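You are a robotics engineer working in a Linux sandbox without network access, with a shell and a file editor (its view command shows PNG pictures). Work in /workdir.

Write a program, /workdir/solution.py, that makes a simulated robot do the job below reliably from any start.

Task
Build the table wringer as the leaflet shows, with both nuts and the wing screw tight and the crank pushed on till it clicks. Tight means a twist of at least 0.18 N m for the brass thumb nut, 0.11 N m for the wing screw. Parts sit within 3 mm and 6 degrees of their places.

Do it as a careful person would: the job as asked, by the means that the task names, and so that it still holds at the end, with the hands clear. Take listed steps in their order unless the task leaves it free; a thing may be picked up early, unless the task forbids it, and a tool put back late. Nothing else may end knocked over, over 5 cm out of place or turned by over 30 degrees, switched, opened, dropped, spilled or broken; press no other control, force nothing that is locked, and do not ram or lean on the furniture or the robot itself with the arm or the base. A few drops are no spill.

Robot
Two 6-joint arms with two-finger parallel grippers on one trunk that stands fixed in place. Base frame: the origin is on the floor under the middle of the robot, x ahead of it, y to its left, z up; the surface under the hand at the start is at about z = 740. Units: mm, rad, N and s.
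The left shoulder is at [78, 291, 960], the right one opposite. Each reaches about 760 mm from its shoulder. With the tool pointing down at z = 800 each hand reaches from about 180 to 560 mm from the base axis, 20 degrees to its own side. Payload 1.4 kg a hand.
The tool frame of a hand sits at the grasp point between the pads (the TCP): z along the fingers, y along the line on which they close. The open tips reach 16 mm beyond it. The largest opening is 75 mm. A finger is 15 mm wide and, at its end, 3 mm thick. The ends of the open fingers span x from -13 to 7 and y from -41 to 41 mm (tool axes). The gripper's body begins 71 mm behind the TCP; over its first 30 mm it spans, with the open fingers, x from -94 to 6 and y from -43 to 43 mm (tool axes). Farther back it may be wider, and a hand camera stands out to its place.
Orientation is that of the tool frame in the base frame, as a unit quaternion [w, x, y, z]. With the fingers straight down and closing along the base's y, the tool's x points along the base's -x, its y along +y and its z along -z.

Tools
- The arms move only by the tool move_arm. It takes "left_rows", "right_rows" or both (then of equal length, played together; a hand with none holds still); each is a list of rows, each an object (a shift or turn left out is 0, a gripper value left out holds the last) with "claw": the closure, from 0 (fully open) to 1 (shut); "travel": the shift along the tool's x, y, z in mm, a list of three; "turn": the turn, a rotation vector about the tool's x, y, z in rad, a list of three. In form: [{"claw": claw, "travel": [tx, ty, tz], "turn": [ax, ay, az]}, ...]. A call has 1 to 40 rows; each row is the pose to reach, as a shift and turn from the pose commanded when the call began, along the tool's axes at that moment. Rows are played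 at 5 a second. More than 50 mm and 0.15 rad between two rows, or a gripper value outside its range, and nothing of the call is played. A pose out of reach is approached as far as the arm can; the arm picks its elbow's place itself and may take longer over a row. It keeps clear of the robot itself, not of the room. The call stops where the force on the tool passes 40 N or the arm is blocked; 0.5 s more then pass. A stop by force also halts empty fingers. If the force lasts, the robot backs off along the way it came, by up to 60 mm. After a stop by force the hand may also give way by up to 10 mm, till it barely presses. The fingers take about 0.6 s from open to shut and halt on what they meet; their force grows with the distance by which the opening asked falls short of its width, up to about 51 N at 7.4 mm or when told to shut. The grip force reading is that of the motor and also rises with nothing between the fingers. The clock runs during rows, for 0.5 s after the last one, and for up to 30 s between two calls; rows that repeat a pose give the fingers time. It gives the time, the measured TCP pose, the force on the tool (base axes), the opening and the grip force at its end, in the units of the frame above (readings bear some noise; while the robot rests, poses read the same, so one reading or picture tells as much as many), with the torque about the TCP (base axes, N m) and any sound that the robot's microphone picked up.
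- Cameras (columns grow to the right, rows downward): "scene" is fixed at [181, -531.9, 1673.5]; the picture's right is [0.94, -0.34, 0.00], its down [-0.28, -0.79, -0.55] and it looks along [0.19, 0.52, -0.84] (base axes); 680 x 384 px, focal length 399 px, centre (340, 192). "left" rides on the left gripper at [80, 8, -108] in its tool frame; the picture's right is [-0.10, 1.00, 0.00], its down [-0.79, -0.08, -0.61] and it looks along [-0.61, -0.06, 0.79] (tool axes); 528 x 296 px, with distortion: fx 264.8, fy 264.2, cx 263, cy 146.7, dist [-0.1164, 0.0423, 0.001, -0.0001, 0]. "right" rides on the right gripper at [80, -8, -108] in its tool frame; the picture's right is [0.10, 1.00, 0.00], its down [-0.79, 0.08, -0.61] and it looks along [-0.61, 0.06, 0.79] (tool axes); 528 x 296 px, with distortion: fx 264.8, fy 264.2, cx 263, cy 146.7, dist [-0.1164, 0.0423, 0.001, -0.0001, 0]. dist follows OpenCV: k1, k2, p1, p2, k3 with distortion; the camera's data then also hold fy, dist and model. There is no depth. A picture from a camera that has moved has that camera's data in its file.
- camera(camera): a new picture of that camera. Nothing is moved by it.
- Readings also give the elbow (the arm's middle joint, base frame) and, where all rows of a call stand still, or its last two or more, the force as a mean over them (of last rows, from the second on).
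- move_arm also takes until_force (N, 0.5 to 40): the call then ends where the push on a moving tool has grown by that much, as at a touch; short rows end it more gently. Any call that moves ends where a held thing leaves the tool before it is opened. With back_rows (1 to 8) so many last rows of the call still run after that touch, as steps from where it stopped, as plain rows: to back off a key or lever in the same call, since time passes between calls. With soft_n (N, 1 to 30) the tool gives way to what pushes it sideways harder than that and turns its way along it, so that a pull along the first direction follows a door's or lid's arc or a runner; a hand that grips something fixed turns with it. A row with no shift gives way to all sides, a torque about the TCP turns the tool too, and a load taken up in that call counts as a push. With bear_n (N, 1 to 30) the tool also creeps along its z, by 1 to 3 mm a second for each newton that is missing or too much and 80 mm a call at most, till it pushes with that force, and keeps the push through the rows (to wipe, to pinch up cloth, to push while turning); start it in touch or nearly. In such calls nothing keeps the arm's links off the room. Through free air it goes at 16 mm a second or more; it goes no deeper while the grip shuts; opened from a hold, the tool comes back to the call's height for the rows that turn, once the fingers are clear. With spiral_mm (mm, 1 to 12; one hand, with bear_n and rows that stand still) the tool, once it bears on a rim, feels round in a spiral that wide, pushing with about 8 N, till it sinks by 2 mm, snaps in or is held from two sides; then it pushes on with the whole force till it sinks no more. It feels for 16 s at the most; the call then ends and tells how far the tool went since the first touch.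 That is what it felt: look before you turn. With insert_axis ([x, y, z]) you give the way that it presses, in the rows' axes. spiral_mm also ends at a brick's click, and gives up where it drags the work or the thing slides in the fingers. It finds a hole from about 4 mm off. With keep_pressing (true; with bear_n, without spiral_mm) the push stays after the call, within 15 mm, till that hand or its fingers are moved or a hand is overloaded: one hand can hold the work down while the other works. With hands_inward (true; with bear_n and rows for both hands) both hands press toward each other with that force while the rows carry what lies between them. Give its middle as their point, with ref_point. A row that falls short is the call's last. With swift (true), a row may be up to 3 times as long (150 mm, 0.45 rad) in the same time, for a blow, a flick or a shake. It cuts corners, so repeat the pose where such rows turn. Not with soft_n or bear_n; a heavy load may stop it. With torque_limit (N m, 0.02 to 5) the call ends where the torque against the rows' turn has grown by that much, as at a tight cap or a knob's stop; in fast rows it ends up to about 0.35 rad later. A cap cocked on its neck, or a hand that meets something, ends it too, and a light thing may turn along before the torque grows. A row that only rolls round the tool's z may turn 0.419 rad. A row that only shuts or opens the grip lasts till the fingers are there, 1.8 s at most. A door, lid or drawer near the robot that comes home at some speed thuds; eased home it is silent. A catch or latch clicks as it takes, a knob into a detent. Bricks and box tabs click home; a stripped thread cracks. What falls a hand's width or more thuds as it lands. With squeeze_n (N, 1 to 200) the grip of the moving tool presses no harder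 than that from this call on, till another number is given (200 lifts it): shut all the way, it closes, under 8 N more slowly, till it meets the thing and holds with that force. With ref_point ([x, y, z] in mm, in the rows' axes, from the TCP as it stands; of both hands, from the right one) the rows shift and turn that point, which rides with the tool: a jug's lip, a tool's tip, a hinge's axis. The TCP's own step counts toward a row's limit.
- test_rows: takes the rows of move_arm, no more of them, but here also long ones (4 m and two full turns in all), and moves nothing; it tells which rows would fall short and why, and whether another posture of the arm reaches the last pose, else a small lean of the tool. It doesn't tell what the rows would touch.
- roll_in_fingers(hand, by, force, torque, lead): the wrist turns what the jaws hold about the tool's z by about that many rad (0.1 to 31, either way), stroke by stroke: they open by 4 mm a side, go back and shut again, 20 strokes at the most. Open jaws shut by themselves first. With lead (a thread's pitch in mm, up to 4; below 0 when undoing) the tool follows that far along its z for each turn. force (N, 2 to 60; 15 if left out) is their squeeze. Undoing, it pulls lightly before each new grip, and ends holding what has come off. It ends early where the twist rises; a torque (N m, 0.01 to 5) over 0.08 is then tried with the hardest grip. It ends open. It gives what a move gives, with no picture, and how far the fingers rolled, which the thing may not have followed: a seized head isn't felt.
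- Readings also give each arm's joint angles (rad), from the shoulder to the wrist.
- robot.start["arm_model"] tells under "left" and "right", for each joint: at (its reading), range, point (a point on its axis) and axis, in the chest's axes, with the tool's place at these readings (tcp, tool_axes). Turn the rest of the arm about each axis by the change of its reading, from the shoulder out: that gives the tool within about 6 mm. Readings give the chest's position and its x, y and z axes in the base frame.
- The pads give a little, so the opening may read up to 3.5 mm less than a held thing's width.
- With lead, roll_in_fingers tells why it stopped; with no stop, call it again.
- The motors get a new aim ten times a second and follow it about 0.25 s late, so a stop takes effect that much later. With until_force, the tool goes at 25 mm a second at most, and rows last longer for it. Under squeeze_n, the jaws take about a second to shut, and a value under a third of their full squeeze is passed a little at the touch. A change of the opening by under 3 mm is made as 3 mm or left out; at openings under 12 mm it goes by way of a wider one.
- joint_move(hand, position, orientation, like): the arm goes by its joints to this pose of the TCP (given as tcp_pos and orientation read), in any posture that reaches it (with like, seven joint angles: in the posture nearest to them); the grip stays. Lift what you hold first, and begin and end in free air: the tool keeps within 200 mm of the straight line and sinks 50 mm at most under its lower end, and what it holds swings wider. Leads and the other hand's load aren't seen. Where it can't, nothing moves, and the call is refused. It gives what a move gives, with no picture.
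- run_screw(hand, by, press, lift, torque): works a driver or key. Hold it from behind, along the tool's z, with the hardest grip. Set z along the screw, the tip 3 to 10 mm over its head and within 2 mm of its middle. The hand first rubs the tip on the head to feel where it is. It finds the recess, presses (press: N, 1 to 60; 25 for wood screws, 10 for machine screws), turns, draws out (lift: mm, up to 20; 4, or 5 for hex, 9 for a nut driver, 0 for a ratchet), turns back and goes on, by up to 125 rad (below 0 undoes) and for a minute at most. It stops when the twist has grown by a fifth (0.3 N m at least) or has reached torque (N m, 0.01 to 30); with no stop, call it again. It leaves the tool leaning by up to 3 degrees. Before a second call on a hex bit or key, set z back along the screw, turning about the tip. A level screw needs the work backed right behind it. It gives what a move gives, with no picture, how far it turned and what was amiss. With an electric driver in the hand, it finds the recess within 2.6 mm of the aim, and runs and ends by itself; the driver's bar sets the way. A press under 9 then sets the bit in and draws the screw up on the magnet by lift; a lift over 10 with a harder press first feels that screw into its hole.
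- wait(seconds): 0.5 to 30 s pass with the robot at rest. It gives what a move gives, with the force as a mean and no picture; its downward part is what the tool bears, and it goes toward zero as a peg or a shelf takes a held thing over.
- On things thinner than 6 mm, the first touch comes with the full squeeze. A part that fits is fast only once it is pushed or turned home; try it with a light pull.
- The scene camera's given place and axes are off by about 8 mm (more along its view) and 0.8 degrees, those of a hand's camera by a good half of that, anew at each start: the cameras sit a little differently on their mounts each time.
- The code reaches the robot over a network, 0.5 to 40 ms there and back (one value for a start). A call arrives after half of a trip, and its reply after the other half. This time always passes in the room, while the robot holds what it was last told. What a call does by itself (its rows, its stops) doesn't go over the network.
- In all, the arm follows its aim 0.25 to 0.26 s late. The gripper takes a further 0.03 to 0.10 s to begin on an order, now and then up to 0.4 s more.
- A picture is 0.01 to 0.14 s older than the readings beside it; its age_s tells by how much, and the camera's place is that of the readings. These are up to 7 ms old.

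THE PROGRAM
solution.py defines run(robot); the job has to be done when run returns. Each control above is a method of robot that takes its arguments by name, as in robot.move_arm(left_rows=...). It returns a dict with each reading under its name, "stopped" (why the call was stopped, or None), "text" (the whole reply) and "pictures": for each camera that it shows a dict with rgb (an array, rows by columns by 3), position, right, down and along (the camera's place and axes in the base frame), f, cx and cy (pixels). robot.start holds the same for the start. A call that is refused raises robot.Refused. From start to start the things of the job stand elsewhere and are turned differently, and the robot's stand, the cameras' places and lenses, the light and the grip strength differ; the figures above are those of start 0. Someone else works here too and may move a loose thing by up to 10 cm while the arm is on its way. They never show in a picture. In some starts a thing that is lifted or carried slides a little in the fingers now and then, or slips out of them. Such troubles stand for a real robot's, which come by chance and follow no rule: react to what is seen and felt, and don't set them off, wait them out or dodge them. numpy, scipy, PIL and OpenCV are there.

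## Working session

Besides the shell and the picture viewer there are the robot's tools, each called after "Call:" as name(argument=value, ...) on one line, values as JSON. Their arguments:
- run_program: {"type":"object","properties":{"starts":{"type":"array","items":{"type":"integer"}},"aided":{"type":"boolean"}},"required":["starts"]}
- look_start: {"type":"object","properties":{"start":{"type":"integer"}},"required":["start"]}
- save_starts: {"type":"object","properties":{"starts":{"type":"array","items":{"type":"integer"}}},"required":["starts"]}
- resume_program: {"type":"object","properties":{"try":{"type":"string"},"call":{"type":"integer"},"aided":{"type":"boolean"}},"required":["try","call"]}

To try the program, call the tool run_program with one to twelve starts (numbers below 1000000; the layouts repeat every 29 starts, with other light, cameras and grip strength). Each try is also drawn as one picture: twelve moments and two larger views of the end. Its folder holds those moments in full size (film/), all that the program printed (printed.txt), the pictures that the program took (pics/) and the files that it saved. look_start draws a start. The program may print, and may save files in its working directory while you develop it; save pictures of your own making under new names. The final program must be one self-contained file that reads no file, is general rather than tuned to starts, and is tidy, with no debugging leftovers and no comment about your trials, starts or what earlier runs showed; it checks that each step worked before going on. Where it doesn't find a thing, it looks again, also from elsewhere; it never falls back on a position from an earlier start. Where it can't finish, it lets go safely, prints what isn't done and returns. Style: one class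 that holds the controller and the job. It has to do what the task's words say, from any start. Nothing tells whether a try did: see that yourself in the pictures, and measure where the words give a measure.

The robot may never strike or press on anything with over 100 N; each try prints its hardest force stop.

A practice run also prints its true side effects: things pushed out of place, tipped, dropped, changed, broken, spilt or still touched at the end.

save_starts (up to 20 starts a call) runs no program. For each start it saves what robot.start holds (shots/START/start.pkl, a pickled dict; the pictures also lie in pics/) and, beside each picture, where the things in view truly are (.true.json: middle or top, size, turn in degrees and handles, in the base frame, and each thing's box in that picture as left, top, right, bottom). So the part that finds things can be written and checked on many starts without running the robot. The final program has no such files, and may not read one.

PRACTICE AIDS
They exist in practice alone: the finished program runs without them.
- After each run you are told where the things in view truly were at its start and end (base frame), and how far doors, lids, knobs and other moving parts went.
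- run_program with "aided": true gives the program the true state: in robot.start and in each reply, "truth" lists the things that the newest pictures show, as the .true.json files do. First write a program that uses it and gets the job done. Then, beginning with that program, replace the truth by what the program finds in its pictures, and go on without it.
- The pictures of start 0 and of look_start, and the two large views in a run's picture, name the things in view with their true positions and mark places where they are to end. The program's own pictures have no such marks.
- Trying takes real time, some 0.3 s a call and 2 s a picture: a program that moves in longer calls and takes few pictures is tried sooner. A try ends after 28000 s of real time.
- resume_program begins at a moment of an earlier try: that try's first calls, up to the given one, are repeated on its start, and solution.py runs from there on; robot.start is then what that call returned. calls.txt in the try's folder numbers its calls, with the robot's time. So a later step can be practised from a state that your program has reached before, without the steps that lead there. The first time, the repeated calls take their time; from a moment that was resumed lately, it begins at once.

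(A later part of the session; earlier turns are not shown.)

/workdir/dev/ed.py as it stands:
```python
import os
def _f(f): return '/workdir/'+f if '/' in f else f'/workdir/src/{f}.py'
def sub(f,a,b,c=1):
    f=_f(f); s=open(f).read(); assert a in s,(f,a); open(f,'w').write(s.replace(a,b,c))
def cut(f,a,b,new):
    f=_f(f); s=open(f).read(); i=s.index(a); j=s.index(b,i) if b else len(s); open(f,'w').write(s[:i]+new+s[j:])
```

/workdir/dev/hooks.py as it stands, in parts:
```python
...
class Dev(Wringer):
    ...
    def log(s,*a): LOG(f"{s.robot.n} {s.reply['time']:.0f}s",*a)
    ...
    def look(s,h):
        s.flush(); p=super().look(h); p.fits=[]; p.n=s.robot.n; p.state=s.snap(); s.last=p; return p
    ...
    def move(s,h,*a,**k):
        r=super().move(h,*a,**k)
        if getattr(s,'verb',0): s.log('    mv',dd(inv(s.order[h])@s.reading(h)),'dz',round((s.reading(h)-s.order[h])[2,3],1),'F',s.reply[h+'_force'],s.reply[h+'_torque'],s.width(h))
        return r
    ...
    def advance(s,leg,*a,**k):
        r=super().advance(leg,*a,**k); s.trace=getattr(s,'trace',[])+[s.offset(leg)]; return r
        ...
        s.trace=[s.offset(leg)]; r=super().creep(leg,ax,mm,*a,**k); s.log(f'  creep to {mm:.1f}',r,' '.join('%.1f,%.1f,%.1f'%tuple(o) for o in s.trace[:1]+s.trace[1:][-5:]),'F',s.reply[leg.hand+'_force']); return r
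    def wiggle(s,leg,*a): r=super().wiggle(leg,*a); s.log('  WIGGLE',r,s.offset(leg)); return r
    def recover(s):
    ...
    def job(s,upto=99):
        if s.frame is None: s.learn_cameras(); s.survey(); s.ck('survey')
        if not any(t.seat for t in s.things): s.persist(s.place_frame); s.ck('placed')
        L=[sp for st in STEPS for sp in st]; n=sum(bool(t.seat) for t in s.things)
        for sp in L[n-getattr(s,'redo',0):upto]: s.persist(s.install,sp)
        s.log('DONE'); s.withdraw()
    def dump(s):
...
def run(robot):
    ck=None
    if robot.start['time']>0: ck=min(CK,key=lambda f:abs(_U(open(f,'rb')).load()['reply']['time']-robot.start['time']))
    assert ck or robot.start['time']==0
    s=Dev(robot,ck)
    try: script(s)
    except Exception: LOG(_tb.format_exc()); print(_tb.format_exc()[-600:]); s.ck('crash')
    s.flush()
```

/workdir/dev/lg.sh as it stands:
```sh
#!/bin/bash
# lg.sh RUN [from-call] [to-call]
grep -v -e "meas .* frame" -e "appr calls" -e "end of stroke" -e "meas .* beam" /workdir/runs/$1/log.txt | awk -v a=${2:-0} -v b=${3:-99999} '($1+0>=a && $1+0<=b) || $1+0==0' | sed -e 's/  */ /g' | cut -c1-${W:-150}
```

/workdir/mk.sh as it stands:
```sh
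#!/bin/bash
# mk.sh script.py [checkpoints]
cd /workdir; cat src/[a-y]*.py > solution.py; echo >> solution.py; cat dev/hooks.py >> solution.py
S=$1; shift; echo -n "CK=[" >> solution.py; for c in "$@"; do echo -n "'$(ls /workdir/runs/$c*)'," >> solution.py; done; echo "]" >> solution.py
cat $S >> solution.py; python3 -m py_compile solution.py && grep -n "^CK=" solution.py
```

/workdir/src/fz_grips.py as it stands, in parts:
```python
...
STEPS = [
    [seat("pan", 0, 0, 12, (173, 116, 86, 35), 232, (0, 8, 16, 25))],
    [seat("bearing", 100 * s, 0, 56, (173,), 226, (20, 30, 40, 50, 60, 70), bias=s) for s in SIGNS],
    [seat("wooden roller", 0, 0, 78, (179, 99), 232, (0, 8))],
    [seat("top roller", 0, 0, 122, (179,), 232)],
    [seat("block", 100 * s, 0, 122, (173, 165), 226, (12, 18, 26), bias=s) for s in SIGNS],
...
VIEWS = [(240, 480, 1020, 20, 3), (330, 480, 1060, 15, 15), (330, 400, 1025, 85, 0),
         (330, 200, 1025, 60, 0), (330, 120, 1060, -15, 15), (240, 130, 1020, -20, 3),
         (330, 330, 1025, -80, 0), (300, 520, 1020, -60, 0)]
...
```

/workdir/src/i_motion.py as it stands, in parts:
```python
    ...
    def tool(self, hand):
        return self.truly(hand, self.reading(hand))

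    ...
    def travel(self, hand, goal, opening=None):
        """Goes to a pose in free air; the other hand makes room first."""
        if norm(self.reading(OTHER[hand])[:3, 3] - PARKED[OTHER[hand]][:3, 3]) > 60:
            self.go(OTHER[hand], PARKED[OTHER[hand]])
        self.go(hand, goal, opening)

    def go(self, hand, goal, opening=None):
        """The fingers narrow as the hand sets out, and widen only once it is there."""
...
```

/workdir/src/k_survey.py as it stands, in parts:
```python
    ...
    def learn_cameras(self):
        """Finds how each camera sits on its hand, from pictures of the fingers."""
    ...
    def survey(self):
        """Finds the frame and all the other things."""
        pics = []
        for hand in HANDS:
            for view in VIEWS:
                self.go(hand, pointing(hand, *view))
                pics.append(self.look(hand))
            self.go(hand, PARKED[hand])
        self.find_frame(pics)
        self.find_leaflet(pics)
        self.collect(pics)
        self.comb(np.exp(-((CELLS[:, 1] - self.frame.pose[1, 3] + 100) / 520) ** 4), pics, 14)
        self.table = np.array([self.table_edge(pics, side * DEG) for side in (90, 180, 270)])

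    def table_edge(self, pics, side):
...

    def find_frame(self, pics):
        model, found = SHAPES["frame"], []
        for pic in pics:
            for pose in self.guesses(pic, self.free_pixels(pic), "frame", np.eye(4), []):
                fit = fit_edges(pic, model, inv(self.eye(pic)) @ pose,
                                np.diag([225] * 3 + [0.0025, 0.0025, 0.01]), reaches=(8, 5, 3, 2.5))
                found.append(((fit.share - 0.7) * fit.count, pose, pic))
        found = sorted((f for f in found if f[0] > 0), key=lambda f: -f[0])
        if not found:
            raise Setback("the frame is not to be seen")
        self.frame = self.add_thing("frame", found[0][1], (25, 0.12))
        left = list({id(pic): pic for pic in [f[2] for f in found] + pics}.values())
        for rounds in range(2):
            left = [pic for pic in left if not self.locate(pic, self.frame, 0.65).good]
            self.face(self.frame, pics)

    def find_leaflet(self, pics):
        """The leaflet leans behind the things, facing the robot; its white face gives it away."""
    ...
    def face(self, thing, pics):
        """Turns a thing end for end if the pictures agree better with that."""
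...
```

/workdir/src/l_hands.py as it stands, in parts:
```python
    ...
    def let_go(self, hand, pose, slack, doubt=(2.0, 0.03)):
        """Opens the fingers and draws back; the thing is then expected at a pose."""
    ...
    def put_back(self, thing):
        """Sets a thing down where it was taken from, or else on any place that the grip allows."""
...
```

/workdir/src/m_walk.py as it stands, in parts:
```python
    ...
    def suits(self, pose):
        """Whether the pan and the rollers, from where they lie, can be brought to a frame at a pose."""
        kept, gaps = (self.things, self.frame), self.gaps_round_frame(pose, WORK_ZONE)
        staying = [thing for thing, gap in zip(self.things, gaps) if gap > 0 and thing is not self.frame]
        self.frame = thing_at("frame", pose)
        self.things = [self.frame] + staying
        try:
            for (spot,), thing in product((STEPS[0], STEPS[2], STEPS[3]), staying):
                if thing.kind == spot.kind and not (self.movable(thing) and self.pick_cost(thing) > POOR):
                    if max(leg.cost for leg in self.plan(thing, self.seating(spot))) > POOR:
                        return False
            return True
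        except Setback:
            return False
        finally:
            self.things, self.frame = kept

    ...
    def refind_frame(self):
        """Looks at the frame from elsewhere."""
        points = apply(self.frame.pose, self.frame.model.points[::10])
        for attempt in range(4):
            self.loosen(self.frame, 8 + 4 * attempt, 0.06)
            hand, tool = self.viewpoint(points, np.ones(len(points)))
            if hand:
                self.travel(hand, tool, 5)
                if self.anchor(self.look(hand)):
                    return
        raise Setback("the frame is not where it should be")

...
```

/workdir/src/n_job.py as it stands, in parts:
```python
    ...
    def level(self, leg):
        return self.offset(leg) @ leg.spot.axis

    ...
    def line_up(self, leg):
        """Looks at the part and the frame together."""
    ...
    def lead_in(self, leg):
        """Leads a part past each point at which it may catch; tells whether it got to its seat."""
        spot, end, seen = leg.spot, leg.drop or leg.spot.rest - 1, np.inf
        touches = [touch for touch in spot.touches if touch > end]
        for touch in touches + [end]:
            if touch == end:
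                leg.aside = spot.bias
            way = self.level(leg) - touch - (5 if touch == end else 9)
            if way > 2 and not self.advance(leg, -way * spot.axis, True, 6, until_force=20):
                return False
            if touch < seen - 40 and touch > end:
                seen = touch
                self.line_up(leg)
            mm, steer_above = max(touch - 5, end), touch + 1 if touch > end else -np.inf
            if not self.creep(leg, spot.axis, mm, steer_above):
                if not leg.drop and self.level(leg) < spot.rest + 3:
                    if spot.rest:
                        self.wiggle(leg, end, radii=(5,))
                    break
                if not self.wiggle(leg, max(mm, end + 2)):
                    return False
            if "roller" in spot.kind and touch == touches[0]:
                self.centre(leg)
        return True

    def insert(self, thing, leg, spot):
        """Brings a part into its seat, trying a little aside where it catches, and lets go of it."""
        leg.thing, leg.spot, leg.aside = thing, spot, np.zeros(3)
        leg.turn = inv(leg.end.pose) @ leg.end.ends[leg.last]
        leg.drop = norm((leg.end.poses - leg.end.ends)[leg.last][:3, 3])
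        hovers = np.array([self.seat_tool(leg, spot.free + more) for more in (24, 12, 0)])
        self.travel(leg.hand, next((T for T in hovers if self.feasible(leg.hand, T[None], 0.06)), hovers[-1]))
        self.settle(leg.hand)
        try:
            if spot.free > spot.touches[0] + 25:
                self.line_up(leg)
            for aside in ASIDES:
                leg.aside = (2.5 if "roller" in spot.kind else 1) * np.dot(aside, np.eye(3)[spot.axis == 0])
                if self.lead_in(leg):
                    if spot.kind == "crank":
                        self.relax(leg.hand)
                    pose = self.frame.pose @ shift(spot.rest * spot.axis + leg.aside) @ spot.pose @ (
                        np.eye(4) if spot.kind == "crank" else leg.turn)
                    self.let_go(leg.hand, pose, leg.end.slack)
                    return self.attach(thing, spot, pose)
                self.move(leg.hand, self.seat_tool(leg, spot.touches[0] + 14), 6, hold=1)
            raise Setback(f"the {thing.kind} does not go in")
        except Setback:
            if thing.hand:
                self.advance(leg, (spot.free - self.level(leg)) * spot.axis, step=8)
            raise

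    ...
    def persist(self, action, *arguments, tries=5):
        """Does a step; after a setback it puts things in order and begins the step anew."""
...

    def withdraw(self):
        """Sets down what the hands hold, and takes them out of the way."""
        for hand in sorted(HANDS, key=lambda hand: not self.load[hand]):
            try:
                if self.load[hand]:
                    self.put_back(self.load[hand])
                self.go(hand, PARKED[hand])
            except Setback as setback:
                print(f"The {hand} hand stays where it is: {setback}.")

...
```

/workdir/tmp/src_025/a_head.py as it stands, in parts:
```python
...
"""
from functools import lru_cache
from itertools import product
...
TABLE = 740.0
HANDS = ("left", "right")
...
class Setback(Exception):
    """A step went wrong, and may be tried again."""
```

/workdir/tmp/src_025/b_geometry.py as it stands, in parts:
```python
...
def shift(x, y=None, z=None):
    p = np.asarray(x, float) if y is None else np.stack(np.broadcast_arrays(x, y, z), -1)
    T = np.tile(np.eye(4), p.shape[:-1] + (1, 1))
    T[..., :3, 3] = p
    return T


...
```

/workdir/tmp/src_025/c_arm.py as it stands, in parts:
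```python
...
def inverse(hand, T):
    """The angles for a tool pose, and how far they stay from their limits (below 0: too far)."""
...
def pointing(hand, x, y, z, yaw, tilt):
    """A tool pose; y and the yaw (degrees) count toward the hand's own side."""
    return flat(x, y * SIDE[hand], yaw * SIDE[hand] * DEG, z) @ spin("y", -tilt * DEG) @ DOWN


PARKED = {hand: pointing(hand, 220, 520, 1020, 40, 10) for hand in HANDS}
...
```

```bash
cd /workdir; export OMP_NUM_THREADS=1; PYTHONPATH=dev python3 - <<'E'
from ed import *
sub('n_job','''            if way > 2 and not self.advance(leg, -way * spot.axis, True, 6, until_force=20):
                return False
''','''            count = int(np.ceil((way - 2) / 20))
            for _ in range(count):
                if not self.advance(leg, -way / count * spot.axis, True, 6, until_force=22):
                    return False
''')
sub('n_job','''                if not self.wiggle(leg, max(mm, end + 2)):
                    return False
''','''                if not self.wiggle(leg, max(mm, end + 2)):
                    return leg.drop > 0 and self.level(leg) < min(spot.touches) - 12
''')
sub('n_job','''            if spot.free > spot.touches[0] + 25:
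                self.line_up(leg)
''','''            self.line_up(leg)
            self.advance(leg, np.zeros(3), True)
''')
cut('n_job','    def withdraw',None,'''    def release(self, hand):
        """Puts back what a hand holds; failing that, lowers it on to whatever is under it."""
        try:
            self.put_back(self.load[hand])
        except Setback:
            if self.load[hand]:
                self.move(hand, shift(0, 0, TABLE - self.tool(hand)[2, 3]) @ self.tool(hand), 5, until_force=15)
                self.let_go(hand, self.tool(hand) @ self.load[hand].held, 10)

    def withdraw(self):
        """Sets down what the hands hold, and takes them out of the way."""
        for hand in sorted(HANDS, key=lambda hand: not self.load[hand]):
            try:
                if self.load[hand]:
                    self.release(hand)
                self.go(hand, PARKED[hand])
            except Setback as setback:
                print(f"The {hand} hand stays where it is: {setback}.")

    def work(self):
        """Does the job, or tells what is left of it."""
        spots = [spot for step in STEPS for spot in step]
        try:
            self.learn_cameras()
            self.survey()
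            self.persist(self.place_frame)
            while spots:
                self.persist(self.install, spots[0])
                spots.pop(0)
            print("The wringer is built.")
        except Exception as trouble:
            print(f"Stopped, as {trouble}. Not done: " + ", ".join(spot.kind for spot in spots) + ".")
        self.withdraw()

''')
sub('k_survey','''        pics = []
        for hand in HANDS:
            for view in VIEWS:
                self.go(hand, pointing(hand, *view))
                pics.append(self.look(hand))
            self.go(hand, PARKED[hand])
        self.find_frame(pics)
''','''        pics = []
        for aside in (0, -45):
            for hand in HANDS:
                for x, y, *rest in VIEWS:
                    self.go(hand, pointing(hand, x, y + aside, *rest))
                    pics.append(self.look(hand))
                self.go(hand, PARKED[hand])
            if self.find_frame(pics):
                break
        else:
            raise Setback("the frame is not to be seen")
''')
sub('k_survey','''    def find_frame(self, pics):
''','''    def find_frame(self, pics):
        """Takes in the frame; tells whether the pictures show it."""
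''')
sub('k_survey','''            raise Setback("the frame is not to be seen")
        self.frame =''','''            return False
        self.frame =''')
sub('k_survey','''            self.face(self.frame, pics)
''','''            self.face(self.frame, pics)
        return True
''')
sub('k_survey','''                self.travel(hand, tool, 5)
                pics = pics[-16:]''','''                with suppress(Setback):
                    self.travel(hand, tool, 5)
                pics = pics[-16:]''')
sub('a_head','from functools','from contextlib import suppress\nfrom functools')
sub('dev/hooks.py','''        s.log('DONE'); s.withdraw()''','''        s.log('DONE'); s.withdraw(); print('BUILT')''')
E
cd dev; python3 - <<'E'
from off import *
for h in HANDS: print([round(float(inverse(h,pointing(h,x,y-45,*r))[1]),2) for x,y,*r in VIEWS])
E
cd ..; ./mk.sh dev/s10.py; cat dev/s10.py
```

```text
[0.1, 0.14, 0.04, 0.03, 0.07, 0.09, 0.04, 0.06]
[0.1, 0.14, 0.04, 0.03, 0.07, 0.09, 0.04, 0.06]
2774:CK=[]
def script(s): s.job()
```

Call:
run_program(starts=[74,75,76,77,78,79,80,81])

```text
start 74: the program ran to its end; ended at 1704 s after 1025 calls; force stops 0; side effects: mg screw is still touched; picture: runs/036_start74/film.png
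truly, at the start (base frame, mm): wringer frame middle [538.0, 175.0, 849.0], turned 103.0 degrees; drip pan middle [366.0, 527.0, 750.0], turned -84.0 degrees; bronze bearing middle [390.0, 387.0, 751.0], turned 16.0 degrees; pressure block middle [257.0, -52.0, 753.0], turned 118.0 degrees; pressure block middle [502.0, -337.0, 753.0], turned 172.0 degrees; wooden roller middle [503.0, 469.0, 770.0], turned 3.0 degrees; top roller middle [584.0, 482.0, 770.0], turned -177.0 degrees; leaf spring middle [374.0, 178.0, 750.0], turned -90.0 degrees; top beam middle [269.0, 130.0, 750.0], turned -88.0 degrees; steel collar middle [321.0, -38.0, 746.0], turned 132.0 degrees; feed board middle [409.0, -65.0, 746.0], turned -89.0 degrees; cloth guide middle [562.0, -257.0, 751.0], turned -152.0 degrees; steel collar middle [567.0, -168.0, 746.0], turned 167.0 degrees; feed board middle [495.0, -125.0, 746.0], turned 78.0 degrees; cloth guide middle [613.0, -303.0, 751.0], turned -146.0 degrees; brass thumb nut middle [292.0, -330.0, 748.0], turned 148.0 degrees
truly, at the end (base frame, mm): wringer frame middle [409.0, 222.0, 849.0], turned -146.0 degrees; drip pan middle [406.0, 220.0, 764.0], turned -146.0 degrees; wooden roller middle [398.0, 214.0, 820.0], turned 124.0 degrees; leaf spring middle [404.0, 218.0, 895.0], turned -146.0 degrees; top beam middle [405.0, 221.0, 926.0], turned -147.0 degrees; steel collar middle [313.0, 177.0, 938.0], turned 0.0 degrees; feed board middle [409.0, -65.0, 746.0], turned -89.0 degrees; cloth guide middle [562.0, -257.0, 751.0], turned -152.0 degrees; steel collar middle [498.0, 261.0, 938.0], turned 140.0 degrees; feed board middle [495.0, -125.0, 746.0], turned 78.0 degrees; cloth guide middle [613.0, -303.0, 751.0], turned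 -146.0 degrees; brass thumb nut middle [312.0, 178.0, 952.0], turned 110.0 degrees; brass thumb nut middle [497.0, 261.0, 952.0], turned 72.0 degrees; wing screw middle [405.0, 221.0, 944.0], turned 14.0 degrees; crank middle [305.0, -250.0, 752.0], turned 0.0 degrees; roller rest middle [543.0, 480.0, 747.0], turned -87.0 degrees
Setback: the spring is not where it was.
Setback: the beam can't be made out in the fingers.
Setback: the beam does not go in.
       ~~~~~~~~~^^^^^^^^^^^^^^
  File "solution.py", line 2613, in persist
    return action(*arguments)
  File "solution.py", line 2755, in install
    try: super().install(sp)
         ~~~~~~~~~~~~~~~^^^^
  File "solution.py", line 2579, in install
    self.insert(thing, leg, spot)
    ~~~~~~~~~~~^^^^^^^^^^^^^^^^^^
  File "solution.py", line 2404, in insert
    if self.lead_in(leg):
       ~~~~~~~~~~~~^^^^^
  File "solution.py", line 2383, in lead_in
    self.wiggle(leg, end, radii=(5,))
    ~~~~~~~~~~~^^^^^^^^^^^^^^^^^^^^^^
TypeError: Dev.wiggle() got an unexpected keyword argument 'radii'

start 75: the simulator could not run this start; take another

start 76: the program ran to its end; ended at 1224 s after 772 calls; force stops 0; side effects: mg nut1 is still touched; picture: runs/036_start76/film.png
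truly, at the start (base frame, mm): wringer frame middle [473.0, 93.0, 849.0], turned 146.0 degrees; drip pan middle [348.0, 336.0, 750.0], turned -90.0 degrees; bronze bearing middle [238.0, 324.0, 751.0], turned -9.0 degrees; pressure block middle [517.0, -178.0, 753.0], turned 99.0 degrees; bronze bearing middle [232.0, 168.0, 751.0], turned -87.0 degrees; pressure block middle [209.0, -265.0, 753.0], turned 129.0 degrees; wooden roller middle [474.0, 363.0, 770.0], turned -5.0 degrees; top roller middle [557.0, 365.0, 770.0], turned 175.0 degrees; leaf spring middle [305.0, 50.0, 750.0], turned -90.0 degrees; top beam middle [250.0, 2.0, 750.0], turned -88.0 degrees; steel collar middle [238.0, -172.0, 746.0], turned 4.0 degrees; feed board middle [389.0, -170.0, 746.0], turned 45.0 degrees; cloth guide middle [307.0, -388.0, 751.0], turned 126.0 degrees; steel collar middle [280.0, -190.0, 746.0], turned 67.0 degrees; feed board middle [627.0, -279.0, 746.0], turned -44.0 degrees; cloth guide middle [494.0, -77.0, 751.0], turned 94.0 degrees
truly, at the end (base frame, mm): wringer frame middle [372.0, 69.0, 849.0], turned -138.0 degrees; drip pan middle [368.0, 66.0, 764.0], turned -138.0 degrees; bronze bearing middle [443.0, 132.0, 809.0], turned 43.0 degrees; pressure block middle [443.0, 132.0, 876.0], turned -138.0 degrees; wooden roller middle [361.0, 58.0, 820.0], turned 132.0 degrees; top roller middle [368.0, 66.0, 864.0], turned -48.0 degrees; leaf spring middle [370.0, 66.0, 895.0], turned 42.0 degrees; top beam middle [369.0, 66.0, 926.0], turned -138.0 degrees; steel collar middle [454.0, 119.0, 938.0], turned 31.0 degrees; feed board middle [389.0, -170.0, 746.0], turned 45.0 degrees; cloth guide middle [307.0, -388.0, 751.0], turned 126.0 degrees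; steel collar middle [283.0, 11.0, 938.0], turned 92.0 degrees; feed board middle [627.0, -279.0, 746.0], turned -44.0 degrees; brass thumb nut middle [282.0, 11.0, 952.0], turned 135.0 degrees; brass thumb nut middle [460.0, 129.0, 964.0], turned -139.0 degrees; wing screw middle [484.0, -352.0, 748.0], turned -35.0 degrees
       ~~~~~~~~~^^^^^^^^^^^^^^
  File "solution.py", line 2613, in persist
    return action(*arguments)
  File "solution.py", line 2755, in install
    try: super().install(sp)
         ~~~~~~~~~~~~~~~^^^^
  File "solution.py", line 2579, in install
    self.insert(thing, leg, spot)
    ~~~~~~~~~~~^^^^^^^^^^^^^^^^^^
  File "solution.py", line 2404, in insert
    if self.lead_in(leg):
       ~~~~~~~~~~~~^^^^^
  File "solution.py", line 2383, in lead_in
    self.wiggle(leg, end, radii=(5,))
    ~~~~~~~~~~~^^^^^^^^^^^^^^^^^^^^^^
TypeError: Dev.wiggle() got an unexpected keyword argument 'radii'

start 77: the program ran to its end; ended at 1433 s after 890 calls; force stops 1, the hardest at 48 N; side effects: mg screw is still touched; picture: runs/036_start77/film.png
truly, at the start (base frame, mm): wringer frame middle [506.0, 104.0, 849.0], turned 111.0 degrees; drip pan middle [254.0, 553.0, 750.0], turned -87.0 degrees; bronze bearing middle [284.0, 425.0, 751.0], turned 161.0 degrees; pressure block middle [216.0, -140.0, 753.0], turned 101.0 degrees; bronze bearing middle [563.0, 291.0, 751.0], turned -121.0 degrees; pressure block middle [341.0, -42.0, 753.0], turned 112.0 degrees; wooden roller middle [437.0, 460.0, 770.0], turned -19.0 degrees; top roller middle [518.0, 442.0, 770.0], turned 161.0 degrees; leaf spring middle [278.0, 120.0, 750.0], turned -96.0 degrees; top beam middle [196.0, 113.0, 750.0], turned -90.0 degrees;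 steel collar middle [274.0, -118.0, 746.0], turned 50.0 degrees; feed board middle [428.0, -130.0, 746.0], turned -88.0 degrees; cloth guide middle [326.0, 143.0, 751.0], turned -94.0 degrees; steel collar middle [322.0, -158.0, 746.0], turned 141.0 degrees; feed board middle [563.0, -343.0, 746.0], turned 84.0 degrees; cloth guide middle [473.0, -339.0, 751.0], turned 109.0 degrees
truly, at the end (base frame, mm): wringer frame middle [412.0, 80.0, 849.0], turned 68.0 degrees; drip pan middle [414.0, 83.0, 764.0], turned 68.0 degrees; wooden roller middle [418.0, 93.0, 820.0], turned 158.0 degrees; top roller middle [415.0, 84.0, 864.0], turned 158.0 degrees; top beam middle [415.0, 85.0, 926.0], turned -112.0 degrees; steel collar middle [468.0, 171.0, 938.0], turned -167.0 degrees; feed board middle [347.0, -476.0, 746.0], turned -180.0 degrees; cloth guide middle [346.0, 331.0, 751.0], turned 40.0 degrees; steel collar middle [361.0, -3.0, 938.0], turned 164.0 degrees; feed board middle [563.0, -343.0, 746.0], turned 84.0 degrees; cloth guide middle [473.0, -339.0, 751.0], turned 109.0 degrees; brass thumb nut middle [467.0, 171.0, 952.0], turned -124.0 degrees; brass thumb nut middle [361.0, -2.0, 952.0], turned -64.0 degrees; wing screw middle [415.0, 85.0, 944.0], turned 72.0 degrees; crank middle [310.0, -362.0, 752.0], turned 8.0 degrees; leaflet middle [744.0, 126.0, 873.0], turned -94.0 degrees
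Setback: the bearing is not where it was.
       ~~~~~~~~~^^^^^^^^^^^^^^
  File "solution.py", line 2613, in persist
    return action(*arguments)
  File "solution.py", line 2755, in install
    try: super().install(sp)
         ~~~~~~~~~~~~~~~^^^^
  File "solution.py", line 2579, in install
    self.insert(thing, leg, spot)
    ~~~~~~~~~~~^^^^^^^^^^^^^^^^^^
  File "solution.py", line 2404, in insert
    if self.lead_in(leg):
       ~~~~~~~~~~~~^^^^^
  File "solution.py", line 2383, in lead_in
    self.wiggle(leg, end, radii=(5,))
    ~~~~~~~~~~~^^^^^^^^^^^^^^^^^^^^^^
TypeError: Dev.wiggle() got an unexpected keyword argument 'radii'

start 78: the program ran to its end; ended at 1354 s after 867 calls; force stops 0; side effects: mg nut1 is still touched; picture: runs/036_start78/film.png
truly, at the start (base frame, mm): wringer frame middle [542.0, -82.0, 849.0], turned 85.0 degrees; drip pan middle [338.0, 365.0, 750.0], turned -31.0 degrees; bronze bearing middle [415.0, 153.0, 751.0], turned 62.0 degrees; pressure block middle [237.0, -210.0, 753.0], turned -172.0 degrees; bronze bearing middle [585.0, 102.0, 751.0], turned 31.0 degrees; pressure block middle [402.0, -286.0, 753.0], turned -115.0 degrees; wooden roller middle [491.0, 284.0, 770.0], turned 0.0 degrees; top roller middle [573.0, 293.0, 770.0], turned 179.0 degrees; leaf spring middle [425.0, 1.0, 750.0], turned -96.0 degrees; top beam middle [320.0, -6.0, 750.0], turned -102.0 degrees; feed board middle [480.0, -308.0, 746.0], turned -83.0 degrees; cloth guide middle [475.0, -420.0, 751.0], turned -130.0 degrees; steel collar middle [374.0, -159.0, 746.0], turned -151.0 degrees; feed board middle [687.0, -358.0, 746.0], turned 31.0 degrees; cloth guide middle [401.0, -521.0, 751.0], turned 26.0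 degrees; brass thumb nut middle [305.0, -268.0, 748.0], turned -167.0 degrees
truly, at the end (base frame, mm): wringer frame middle [347.0, -89.0, 849.0], turned 55.0 degrees; drip pan middle [348.0, -86.0, 764.0], turned -125.0 degrees; pressure block middle [293.0, -167.0, 876.0], turned -125.0 degrees; bronze bearing middle [293.0, -167.0, 809.0], turned -125.0 degrees; wooden roller middle [355.0, -76.0, 820.0], turned 145.0 degrees; top roller middle [350.0, -86.0, 864.0], turned 145.0 degrees; leaf spring middle [351.0, -83.0, 895.0], turned -125.0 degrees; top beam middle [351.0, -84.0, 926.0], turned -125.0 degrees; steel collar middle [280.0, -158.0, 938.0], turned -17.0 degrees; feed board middle [526.0, -298.0, 746.0], turned -148.0 degrees; cloth guide middle [475.0, -420.0, 751.0], turned -130.0 degrees; feed board middle [687.0, -358.0, 746.0], turned 31.0 degrees; cloth guide middle [401.0, -521.0, 751.0], turned 26.0 degrees; brass thumb nut middle [421.0, -12.0, 952.0], turned -149.0 degrees; brass thumb nut middle [280.0, -157.0, 961.0], turned -126.0 degrees; wing screw middle [316.0, -513.0, 748.0], turned -60.0 degrees
Setback: the pan is not where it was.
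Setback: the pan has slid in the fingers.
       ~~~~~~~~~^^^^^^^^^^^^^^
  File "solution.py", line 2613, in persist
    return action(*arguments)
  File "solution.py", line 2755, in install
    try: super().install(sp)
         ~~~~~~~~~~~~~~~^^^^
  File "solution.py", line 2579, in install
    self.insert(thing, leg, spot)
    ~~~~~~~~~~~^^^^^^^^^^^^^^^^^^
  File "solution.py", line 2404, in insert
    if self.lead_in(leg):
       ~~~~~~~~~~~~^^^^^
  File "solution.py", line 2383, in lead_in
    self.wiggle(leg, end, radii=(5,))
    ~~~~~~~~~~~^^^^^^^^^^^^^^^^^^^^^^
TypeError: Dev.wiggle() got an unexpected keyword argument 'radii'

start 79: the program ran to its end; ended at 445 s after 244 calls; force stops 1, the hardest at 40 N; side effects: none; picture: runs/036_start79/film.png
truly, at the start (base frame, mm): wringer frame middle [419.0, 57.0, 849.0], turned -91.0 degrees; drip pan middle [268.0, 479.0, 750.0], turned -177.0 degrees; bronze bearing middle [446.0, 225.0, 751.0], turned -62.0 degrees; pressure block middle [318.0, -142.0, 753.0], turned -71.0 degrees; bronze bearing middle [587.0, 146.0, 751.0], turned -21.0 degrees; wooden roller middle [421.0, 444.0, 770.0], turned -3.0 degrees; top roller middle [503.0, 449.0, 770.0], turned 177.0 degrees; leaf spring middle [294.0, 130.0, 750.0], turned -90.0 degrees; top beam middle [234.0, 245.0, 750.0], turned -95.0 degrees; steel collar middle [421.0, -321.0, 746.0], turned -27.0 degrees; feed board middle [420.0, -165.0, 746.0], turned -88.0 degrees; cloth guide middle [506.0, -299.0, 751.0], turned -73.0 degrees; feed board middle [547.0, -410.0, 746.0], turned -127.0 degrees; cloth guide middle [575.0, 2.0, 751.0], turned -126.0 degrees; brass thumb nut middle [525.0, -154.0, 748.0], turned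 163.0 degrees; brass thumb nut middle [573.0, -147.0, 748.0], turned 180.0 degrees
truly, at the end (base frame, mm): wringer frame middle [347.0, 41.0, 849.0], turned -121.0 degrees; drip pan middle [344.0, 36.0, 764.0], turned -122.0 degrees; bronze bearing middle [190.0, 65.0, 751.0], turned -60.0 degrees; bronze bearing middle [587.0, 146.0, 751.0], turned -21.0 degrees; wooden roller middle [421.0, 444.0, 770.0], turned -3.0 degrees; top roller middle [503.0, 449.0, 770.0], turned 177.0 degrees; leaf spring middle [423.0, 276.0, 750.0], turned 1.0 degrees; top beam middle [234.0, 245.0, 750.0], turned -95.0 degrees; feed board middle [432.0, -203.0, 746.0], turned -89.0 degrees; steel collar middle [188.0, -5.0, 746.0], turned 85.0 degrees; cloth guide middle [575.0, 2.0, 751.0], turned -126.0 degrees; brass thumb nut middle [573.0, -147.0, 748.0], turned 180.0 degrees; wing screw middle [323.0, -416.0, 748.0], turned -8.0 degrees; crank middle [235.0, -280.0, 752.0], turned 16.0 degrees; roller rest middle [462.0, 451.0, 747.0], turned -93.0 degrees
Setback: the right hand was stopped: stopped in row 5 (right hand): the force on the tool passed its limit at 40 N (the readings are from after the stop); the commanded pose is now the measured one.
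Setback: the grip on the bearing missed.
Setback: the grip on the bearing missed.
Setback: the grip on the bearing missed.
Setback: the grip on the bearing missed.
Setback: the grip on the bearing missed.
^^^^
  File "solution.py", line 2613, in persist
    return action(*arguments)
  File "solution.py", line 2755, in install
    try: super().install(sp)
         ~~~~~~~~~~~~~~~^^^^
  File "solution.py", line 2578, in install
    leg, self.clicked = self.bring(thing, self.seating(spot)), False
                        ~~~~~~~~~~^^^^^^^^^^^^^^^^^^^^^^^^^^^
  File "solution.py", line 2283, in bring
    self.pick(thing, leg)
    ~~~~~~~~~^^^^^^^^^^^^
  File "solution.py", line 1911, in pick
    raise Setback(f"the grip on the {thing.kind} missed")
<run_path>.Setback: the grip on the bearing missed

start 80: the program ran to its end; ended at 1754 s after 1053 calls; force stops 0; side effects: mg screw is still touched; picture: runs/036_start80/film.png
truly, at the start (base frame, mm): wringer frame middle [520.0, 52.0, 849.0], turned -91.0 degrees; drip pan middle [438.0, 443.0, 750.0], turned -89.0 degrees; bronze bearing middle [673.0, 123.0, 751.0], turned 129.0 degrees; pressure block middle [394.0, -235.0, 753.0], turned -166.0 degrees; bronze bearing middle [323.0, 236.0, 751.0], turned -179.0 degrees; pressure block middle [688.0, -247.0, 753.0], turned -98.0 degrees; wooden roller middle [574.0, 350.0, 770.0], turned -9.0 degrees; top roller middle [656.0, 347.0, 770.0], turned 171.0 degrees; leaf spring middle [393.0, -23.0, 750.0], turned -89.0 degrees; top beam middle [329.0, 43.0, 750.0], turned -95.0 degrees; steel collar middle [284.0, -144.0, 746.0], turned -154.0 degrees; feed board middle [517.0, -202.0, 746.0], turned -82.0 degrees; cloth guide middle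 [436.0, -100.0, 751.0], turned 74.0 degrees; steel collar middle [683.0, -387.0, 746.0], turned 122.0 degrees; feed board middle [620.0, -256.0, 746.0], turned -85.0 degrees; cloth guide middle [458.0, -444.0, 751.0], turned 135.0 degrees
truly, at the end (base frame, mm): wringer frame middle [371.0, 73.0, 849.0], turned -114.0 degrees; drip pan middle [369.0, 68.0, 764.0], turned 66.0 degrees; bronze bearing middle [328.0, -23.0, 809.0], turned 64.0 degrees; wooden roller middle [365.0, 58.0, 820.0], turned -24.0 degrees; top roller middle [369.0, 67.0, 864.0], turned -24.0 degrees; leaf spring middle [367.0, 67.0, 895.0], turned -114.0 degrees; top beam middle [369.0, 70.0, 926.0], turned -114.0 degrees; steel collar middle [312.0, -16.0, 938.0], turned -162.0 degrees; feed board middle [517.0, -202.0, 746.0], turned -82.0 degrees; cloth guide middle [436.0, -100.0, 751.0], turned 74.0 degrees; steel collar middle [426.0, 153.0, 938.0], turned 155.0 degrees; feed board middle [620.0, -256.0, 746.0], turned -85.0 degrees; cloth guide middle [458.0, -444.0, 751.0], turned 135.0 degrees; brass thumb nut middle [425.0, 153.0, 952.0], turned 16.0 degrees; brass thumb nut middle [313.0, -16.0, 952.0], turned 101.0 degrees; wing screw middle [369.0, 70.0, 944.0], turned 84.0 degrees
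Setback: the collar does not go in.
Setback: the screw does not sit in its place.
       ~~~~~~~~~^^^^^^^^^^^^^^
  File "solution.py", line 2613, in persist
    return action(*arguments)
  File "solution.py", line 2755, in install
    try: super().install(sp)
         ~~~~~~~~~~~~~~~^^^^
  File "solution.py", line 2579, in install
    self.insert(thing, leg, spot)
    ~~~~~~~~~~~^^^^^^^^^^^^^^^^^^
  File "solution.py", line 2404, in insert
    if self.lead_in(leg):
       ~~~~~~~~~~~~^^^^^
  File "solution.py", line 2383, in lead_in
    self.wiggle(leg, end, radii=(5,))
    ~~~~~~~~~~~^^^^^^^^^^^^^^^^^^^^^^
TypeError: Dev.wiggle() got an unexpected keyword argument 'radii'

start 81: the program ran to its end; ended at 823 s after 502 calls; force stops 0; side effects: none; picture: runs/036_start81/film.png
truly, at the start (base frame, mm): wringer frame middle [489.0, 284.0, 849.0], turned -77.0 degrees; drip pan middle [303.0, 632.0, 750.0], turned 119.0 degrees; bronze bearing middle [656.0, 404.0, 751.0], turned 43.0 degrees; pressure block middle [301.0, -32.0, 753.0], turned 34.0 degrees; bronze bearing middle [660.0, 252.0, 751.0], turned -19.0 degrees; pressure block middle [682.0, 80.0, 753.0], turned 62.0 degrees; wooden roller middle [452.0, 607.0, 770.0], turned -11.0 degrees; top roller middle [534.0, 602.0, 770.0], turned 169.0 degrees; leaf spring middle [329.0, 290.0, 750.0], turned -87.0 degrees; top beam middle [263.0, 272.0, 750.0], turned 91.0 degrees; steel collar middle [242.0, 66.0, 746.0], turned -20.0 degrees; feed board middle [435.0, 33.0, 746.0], turned -96.0 degrees; cloth guide middle [609.0, -241.0, 751.0], turned -72.0 degrees; steel collar middle [280.0, 16.0, 746.0], turned 142.0 degrees; feed board middle [617.0, -95.0, 746.0],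 turned 175.0 degrees; cloth guide middle [511.0, -223.0, 751.0], turned 87.0 degrees
truly, at the end (base frame, mm): wringer frame middle [396.0, 235.0, 849.0], turned 32.0 degrees; drip pan middle [399.0, 237.0, 764.0], turned 32.0 degrees; pressure block middle [301.0, -32.0, 753.0], turned 34.0 degrees; bronze bearing middle [315.0, 185.0, 809.0], turned 32.0 degrees; pressure block middle [682.0, 80.0, 753.0], turned 62.0 degrees; wooden roller middle [389.0, 601.0, 763.0], turned -1.0 degrees; top roller middle [534.0, 602.0, 770.0], turned 169.0 degrees; leaf spring middle [346.0, 486.0, 750.0], turned -179.0 degrees; top beam middle [446.0, -326.0, 750.0], turned 1.0 degrees; steel collar middle [242.0, 66.0, 746.0], turned -20.0 degrees; feed board middle [435.0, 33.0, 746.0], turned -96.0 degrees; cloth guide middle [609.0, -241.0, 751.0], turned -72.0 degrees; steel collar middle [280.0, 16.0, 746.0], turned 142.0 degrees; feed board middle [617.0, -95.0, 746.0], turned 175.0 degrees; cloth guide middle [511.0, -223.0, 751.0], turned 87.0 degrees; brass thumb nut middle [251.0, -210.0, 748.0], turned -104.0 degrees
Setback: the beam is not where it was.
Setback: the left hand was stopped: stopped in row 8 (left hand): the held thing left the tool; the commanded pose is now the measured one.
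Setback: the pan is not where it was.
Setback: the wooden roller is not where it was.
Setback: the wooden roller does not go in.
Setback: the wooden roller is not where it was.
Setback: no grips lead the wooden roller to its place.
Setback: no grips lead the wooden roller to its place.
78, in install
    leg, self.clicked = self.bring(thing, self.seating(spot)), False
                        ~~~~~~~~~~^^^^^^^^^^^^^^^^^^^^^^^^^^^
  File "solution.py", line 2282, in bring
    leg = self.plan(thing, goal)[0]
          ~~~~~~~~~^^^^^^^^^^^^^
  File "solution.py", line 2716, in plan
    t=_t.process_time(); L=super().plan(th,goal,*a,**k); g=GRIPS[th.kind]
                           ~~~~~~~~~~~~^^^^^^^^^^^^^^^^
  File "solution.py", line 1673, in plan
    raise Setback(f"no grips lead the {thing.kind} to its place")
<run_path>.Setback: no grips lead the wooden roller to its place
```

```bash
cd /workdir; export OMP_NUM_THREADS=1; PYTHONPATH=dev python3 - <<'E'
from ed import *
sub('dev/hooks.py',"def wiggle(s,leg,*a): r=super().wiggle(leg,*a)","def wiggle(s,leg,*a,**k): r=super().wiggle(leg,*a,**k)")
sub('dev/hooks.py',"print(_tb.format_exc()[-600:])","print('CRASH',_tb.format_exc().strip().split(chr(10))[-1])")
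E
grep -h "  frame \[" runs/036*/log.txt | cut -d' ' -f3- | sed 's/  */ /g' | cut -d']' -f2- | paste - - - ; W=170 dev/lg.sh 036_start79 45 250 | grep -v -e "CK " -e creep -e '^ ' | cut -d' ' -f1,3- | tail -48
```

```text
 137 miss [2.2 1.8 0. ] [ 0. 0. -0.5]	 173 miss [15.6 -5. 0. ] [0. 0. 1.8]	 -137 miss [ 6.8 -2.1 0. ] [ 0. 0. -0.3]
 -147 miss [-0.5 1.2 0. ] [ 0. 0. -0.]	 -162 miss [ 17.4 -18.1 0. ] [0. 0. 2.]	 -138 miss [10.7 -8.5 0. ] [ 0. 0. -0.8]
 68 miss [12. 7.7 0. ] [0. 0. 2.2]	 74 miss [-0.3 4.4 0. ] [0. 0. 0.1]	 104 miss [-8.6 -1.6 0. ] [ 0. 0. -0.]
 54 miss [2.8 6. 0. ] [0. 0. 0.4]	 -92 miss [-43.8 53.7 0. ] [ 0. 0. 30.1]	 -92 miss [-43.7 54.8 0. ] [ 0. 0. 29.8]
 -92 miss [-43.6 55.2 0. ] [ 0. 0. 29.9]	 -122 miss [ 8.5 -0.7 0. ] [ 0. 0. -0.3]	 -51 miss [ 1.9 -7.5 0. ] [ 0. 0. -0.5]
 -76 miss [ 0.8 -3.4 0. ] [0. 0. 0.8]	 -115 miss [-4.6 -7.7 0. ] [0. 0. 0.6]	 -33 miss [-2.5 -4.4 0. ] [ 0. 0. -0.9]
 -3 miss [-3.5 -1.3 0. ] [0. 0. 0.5]		
139 load 139 pan share 0.81 n 458 w 2.4 [-0.2 0.1 -0. ] [-0.1 -0.3 -0.1]
141 load 141 pan share 0.77 n 456 w 2.4 [-0.5 0.1 0.1] [-0.1 -0.3 0. ]
146 load 146 pan share 0.78 n 453 w 2.4 [-0.5 0.1 0.2] [-0.2 -0.2 0. ]
156 load 156 pan share 0.75 n 268 w 2.4 [-0.6 0.2 0.1] [-0.1 0.1 0. ]
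172 load 172 pan share 0.80 n 193 w 2.4 [-0.8 0.1 0.4] [-0.2 -0.5 -0.1]
183 GAUGE 183 pan [ 0.4 -0.3 0.8] 0.90/243 [ 0.2 -0.3 179.9]
183 INSTALL bearing [100. 0. 56.]
183 PLAN bearing left cost 2.5 tilt -10 lean 0 at [ 0. 0. 15.] [449.2 216.8 740. ] -> [190. 60. 740.] cpu 1.0
183 PLAN bearing right cost 4.5 tilt -10 lean 0 at [ 0. 0. 15.] [190. 60. 740.] -> [290.3 -54.2 846. ] cpu 1.0
186 meas 186 bearing share 0.83 n 101 sur 0 [-0.2 0.9 -0.7] [ 0.1 -0.1 -0.2]
189 shut 24.6 [-1.8, 0.5, 2.7]
191 load 191 bearing share 0.98 n 92 w 24.6 [-0.7 -0.1 -0.1] [-0.1 -0.2 0.1]
193 load 193 bearing share 0.56 n 91 w 24.6 [-0.7 -0.1 -0.1] [-0.1 -0.2 0.1]
198 meas 198 bearing share 0.07 n 111 sur 0 BAD [-0. 0.1 -0. ] [ 0. -0. -0.4]
198 PLAN bearing right cost 4.0 tilt -10 lean 0 at [ 0. 0. 15.] [190. 60. 740.] -> [290.3 -54.2 846. ] cpu 0.2
200 > move_arm | right hand out of reach, approached as far as the arm can: row 26 (row 26: the arm would meet the robot's body; short by 25.0 mm and 0.035 rad) stop
201 meas 201 bearing share 0.93 n 99 sur 0 [ 0.7 0.7 -0.2] [ 0. 0. -1.1]
203 > move_arm | right hand out of reach, approached as far as the arm can: row 2 (row 2: the arm would meet the robot's body; short by 3.0 mm and 0.0 rad) stops so 
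206 shut 0.0 [-2.3, -3.9, 3.3]
208 INSTALL bearing [100. 0. 56.]
208 PLAN bearing right cost 4.0 tilt -10 lean 0 at [ 0. 0. 15.] [189.2 60.3 740. ] -> [290.4 -54.3 846. ] cpu 0.1
210 meas 210 bearing share 0.79 n 91 sur 0 [-0.1 -0.4 -0. ] [ 0. 0. -0.1]
212 > move_arm | right hand out of reach, approached as far as the arm can: row 1 (row 1: the arm would meet the robot's body; short by 3.0 mm and 0.0 rad) stops so 
213 > move_arm | right hand out of reach, approached as far as the arm can: row 2 (row 2: the arm would meet the robot's body; short by 3.0 mm and 0.0 rad) stops so 
215 shut 0.0 [0.9, 1.1, 1.0]
217 INSTALL bearing [100. 0. 56.]
217 PLAN bearing right cost 4.0 tilt -10 lean 0 at [ 0. 0. 15.] [189.6 60.4 740. ] -> [290.4 -54.3 846. ] cpu 0.1
219 meas 219 bearing share 0.83 n 88 sur 0 [-0.5 -0.7 -0.1] [0. 0. 0.4]
220 > move_arm | right hand out of reach, approached as far as the arm can: row 4 (row 4: the arm would meet the robot's body; short by 11.0 mm and 0.0 rad) stops so
221 > move_arm | right hand out of reach, approached as far as the arm can: row 2 (row 2: the arm would meet the robot's body; short by 5.0 mm and 0.0 rad) stops so 
224 shut 0.0 [-3.0, -7.1, 1.8]
226 > move_arm | right hand out of reach, approached as far as the arm can: row 1 (row 1: the arm would meet the robot's body; short by 5.0 mm and 0.0 rad) stops so 
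226 INSTALL bearing [100. 0. 56.]
226 PLAN bearing right cost 4.0 tilt -10 lean 0 at [ 0. 0. 15.] [190.4 60.3 740. ] -> [290.4 -54.3 846. ] cpu 0.2
228 meas 228 bearing share 0.66 n 101 sur 0 [ 1.1 1.1 -0.1] [ 0. 0. -0.3]
229 > move_arm | right hand out of reach, approached as far as the arm can: row 1 (row 1: the arm would meet the robot's body; short by 9.0 mm and 0.0 rad) stops so 
230 > move_arm | right hand out of reach, approached as far as the arm can: row 3 (row 3: the arm would meet the robot's body; short by 5.0 mm and 0.0 rad) stops so 
232 > move_arm | right hand out of reach, approached as far as the arm can: row 1 (row 1: the arm would meet the robot's body; short by 3.0 mm and 0.0 rad) stops so 
233 shut 0.0 [-0.2, 0.2, 1.7]
235 INSTALL bearing [100. 0. 56.]
235 PLAN bearing right cost 4.0 tilt -10 lean 0 at [ 0. 0. 15.] [188.9 60.7 740. ] -> [290.4 -54.3 846. ] cpu 0.1
237 meas 237 bearing share 0.85 n 84 sur 0 [-0.6 -0.3 -0. ] [0. 0. 1.]
238 > move_arm | right hand out of reach, approached as far as the arm can: row 4 (row 4: the arm would meet the robot's body; short by 7.0 mm and 0.0 rad) stops so 
239 > move_arm | right hand out of reach, approached as far as the arm can: row 2 (row 2: the arm would meet the robot's body; short by 4.0 mm and 0.0 rad) stops so 
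242 shut 0.0 [-2.0, -4.9, 1.5]
Traceback recent call last):
<run_path>.Setback: grip on the bearing missed
```

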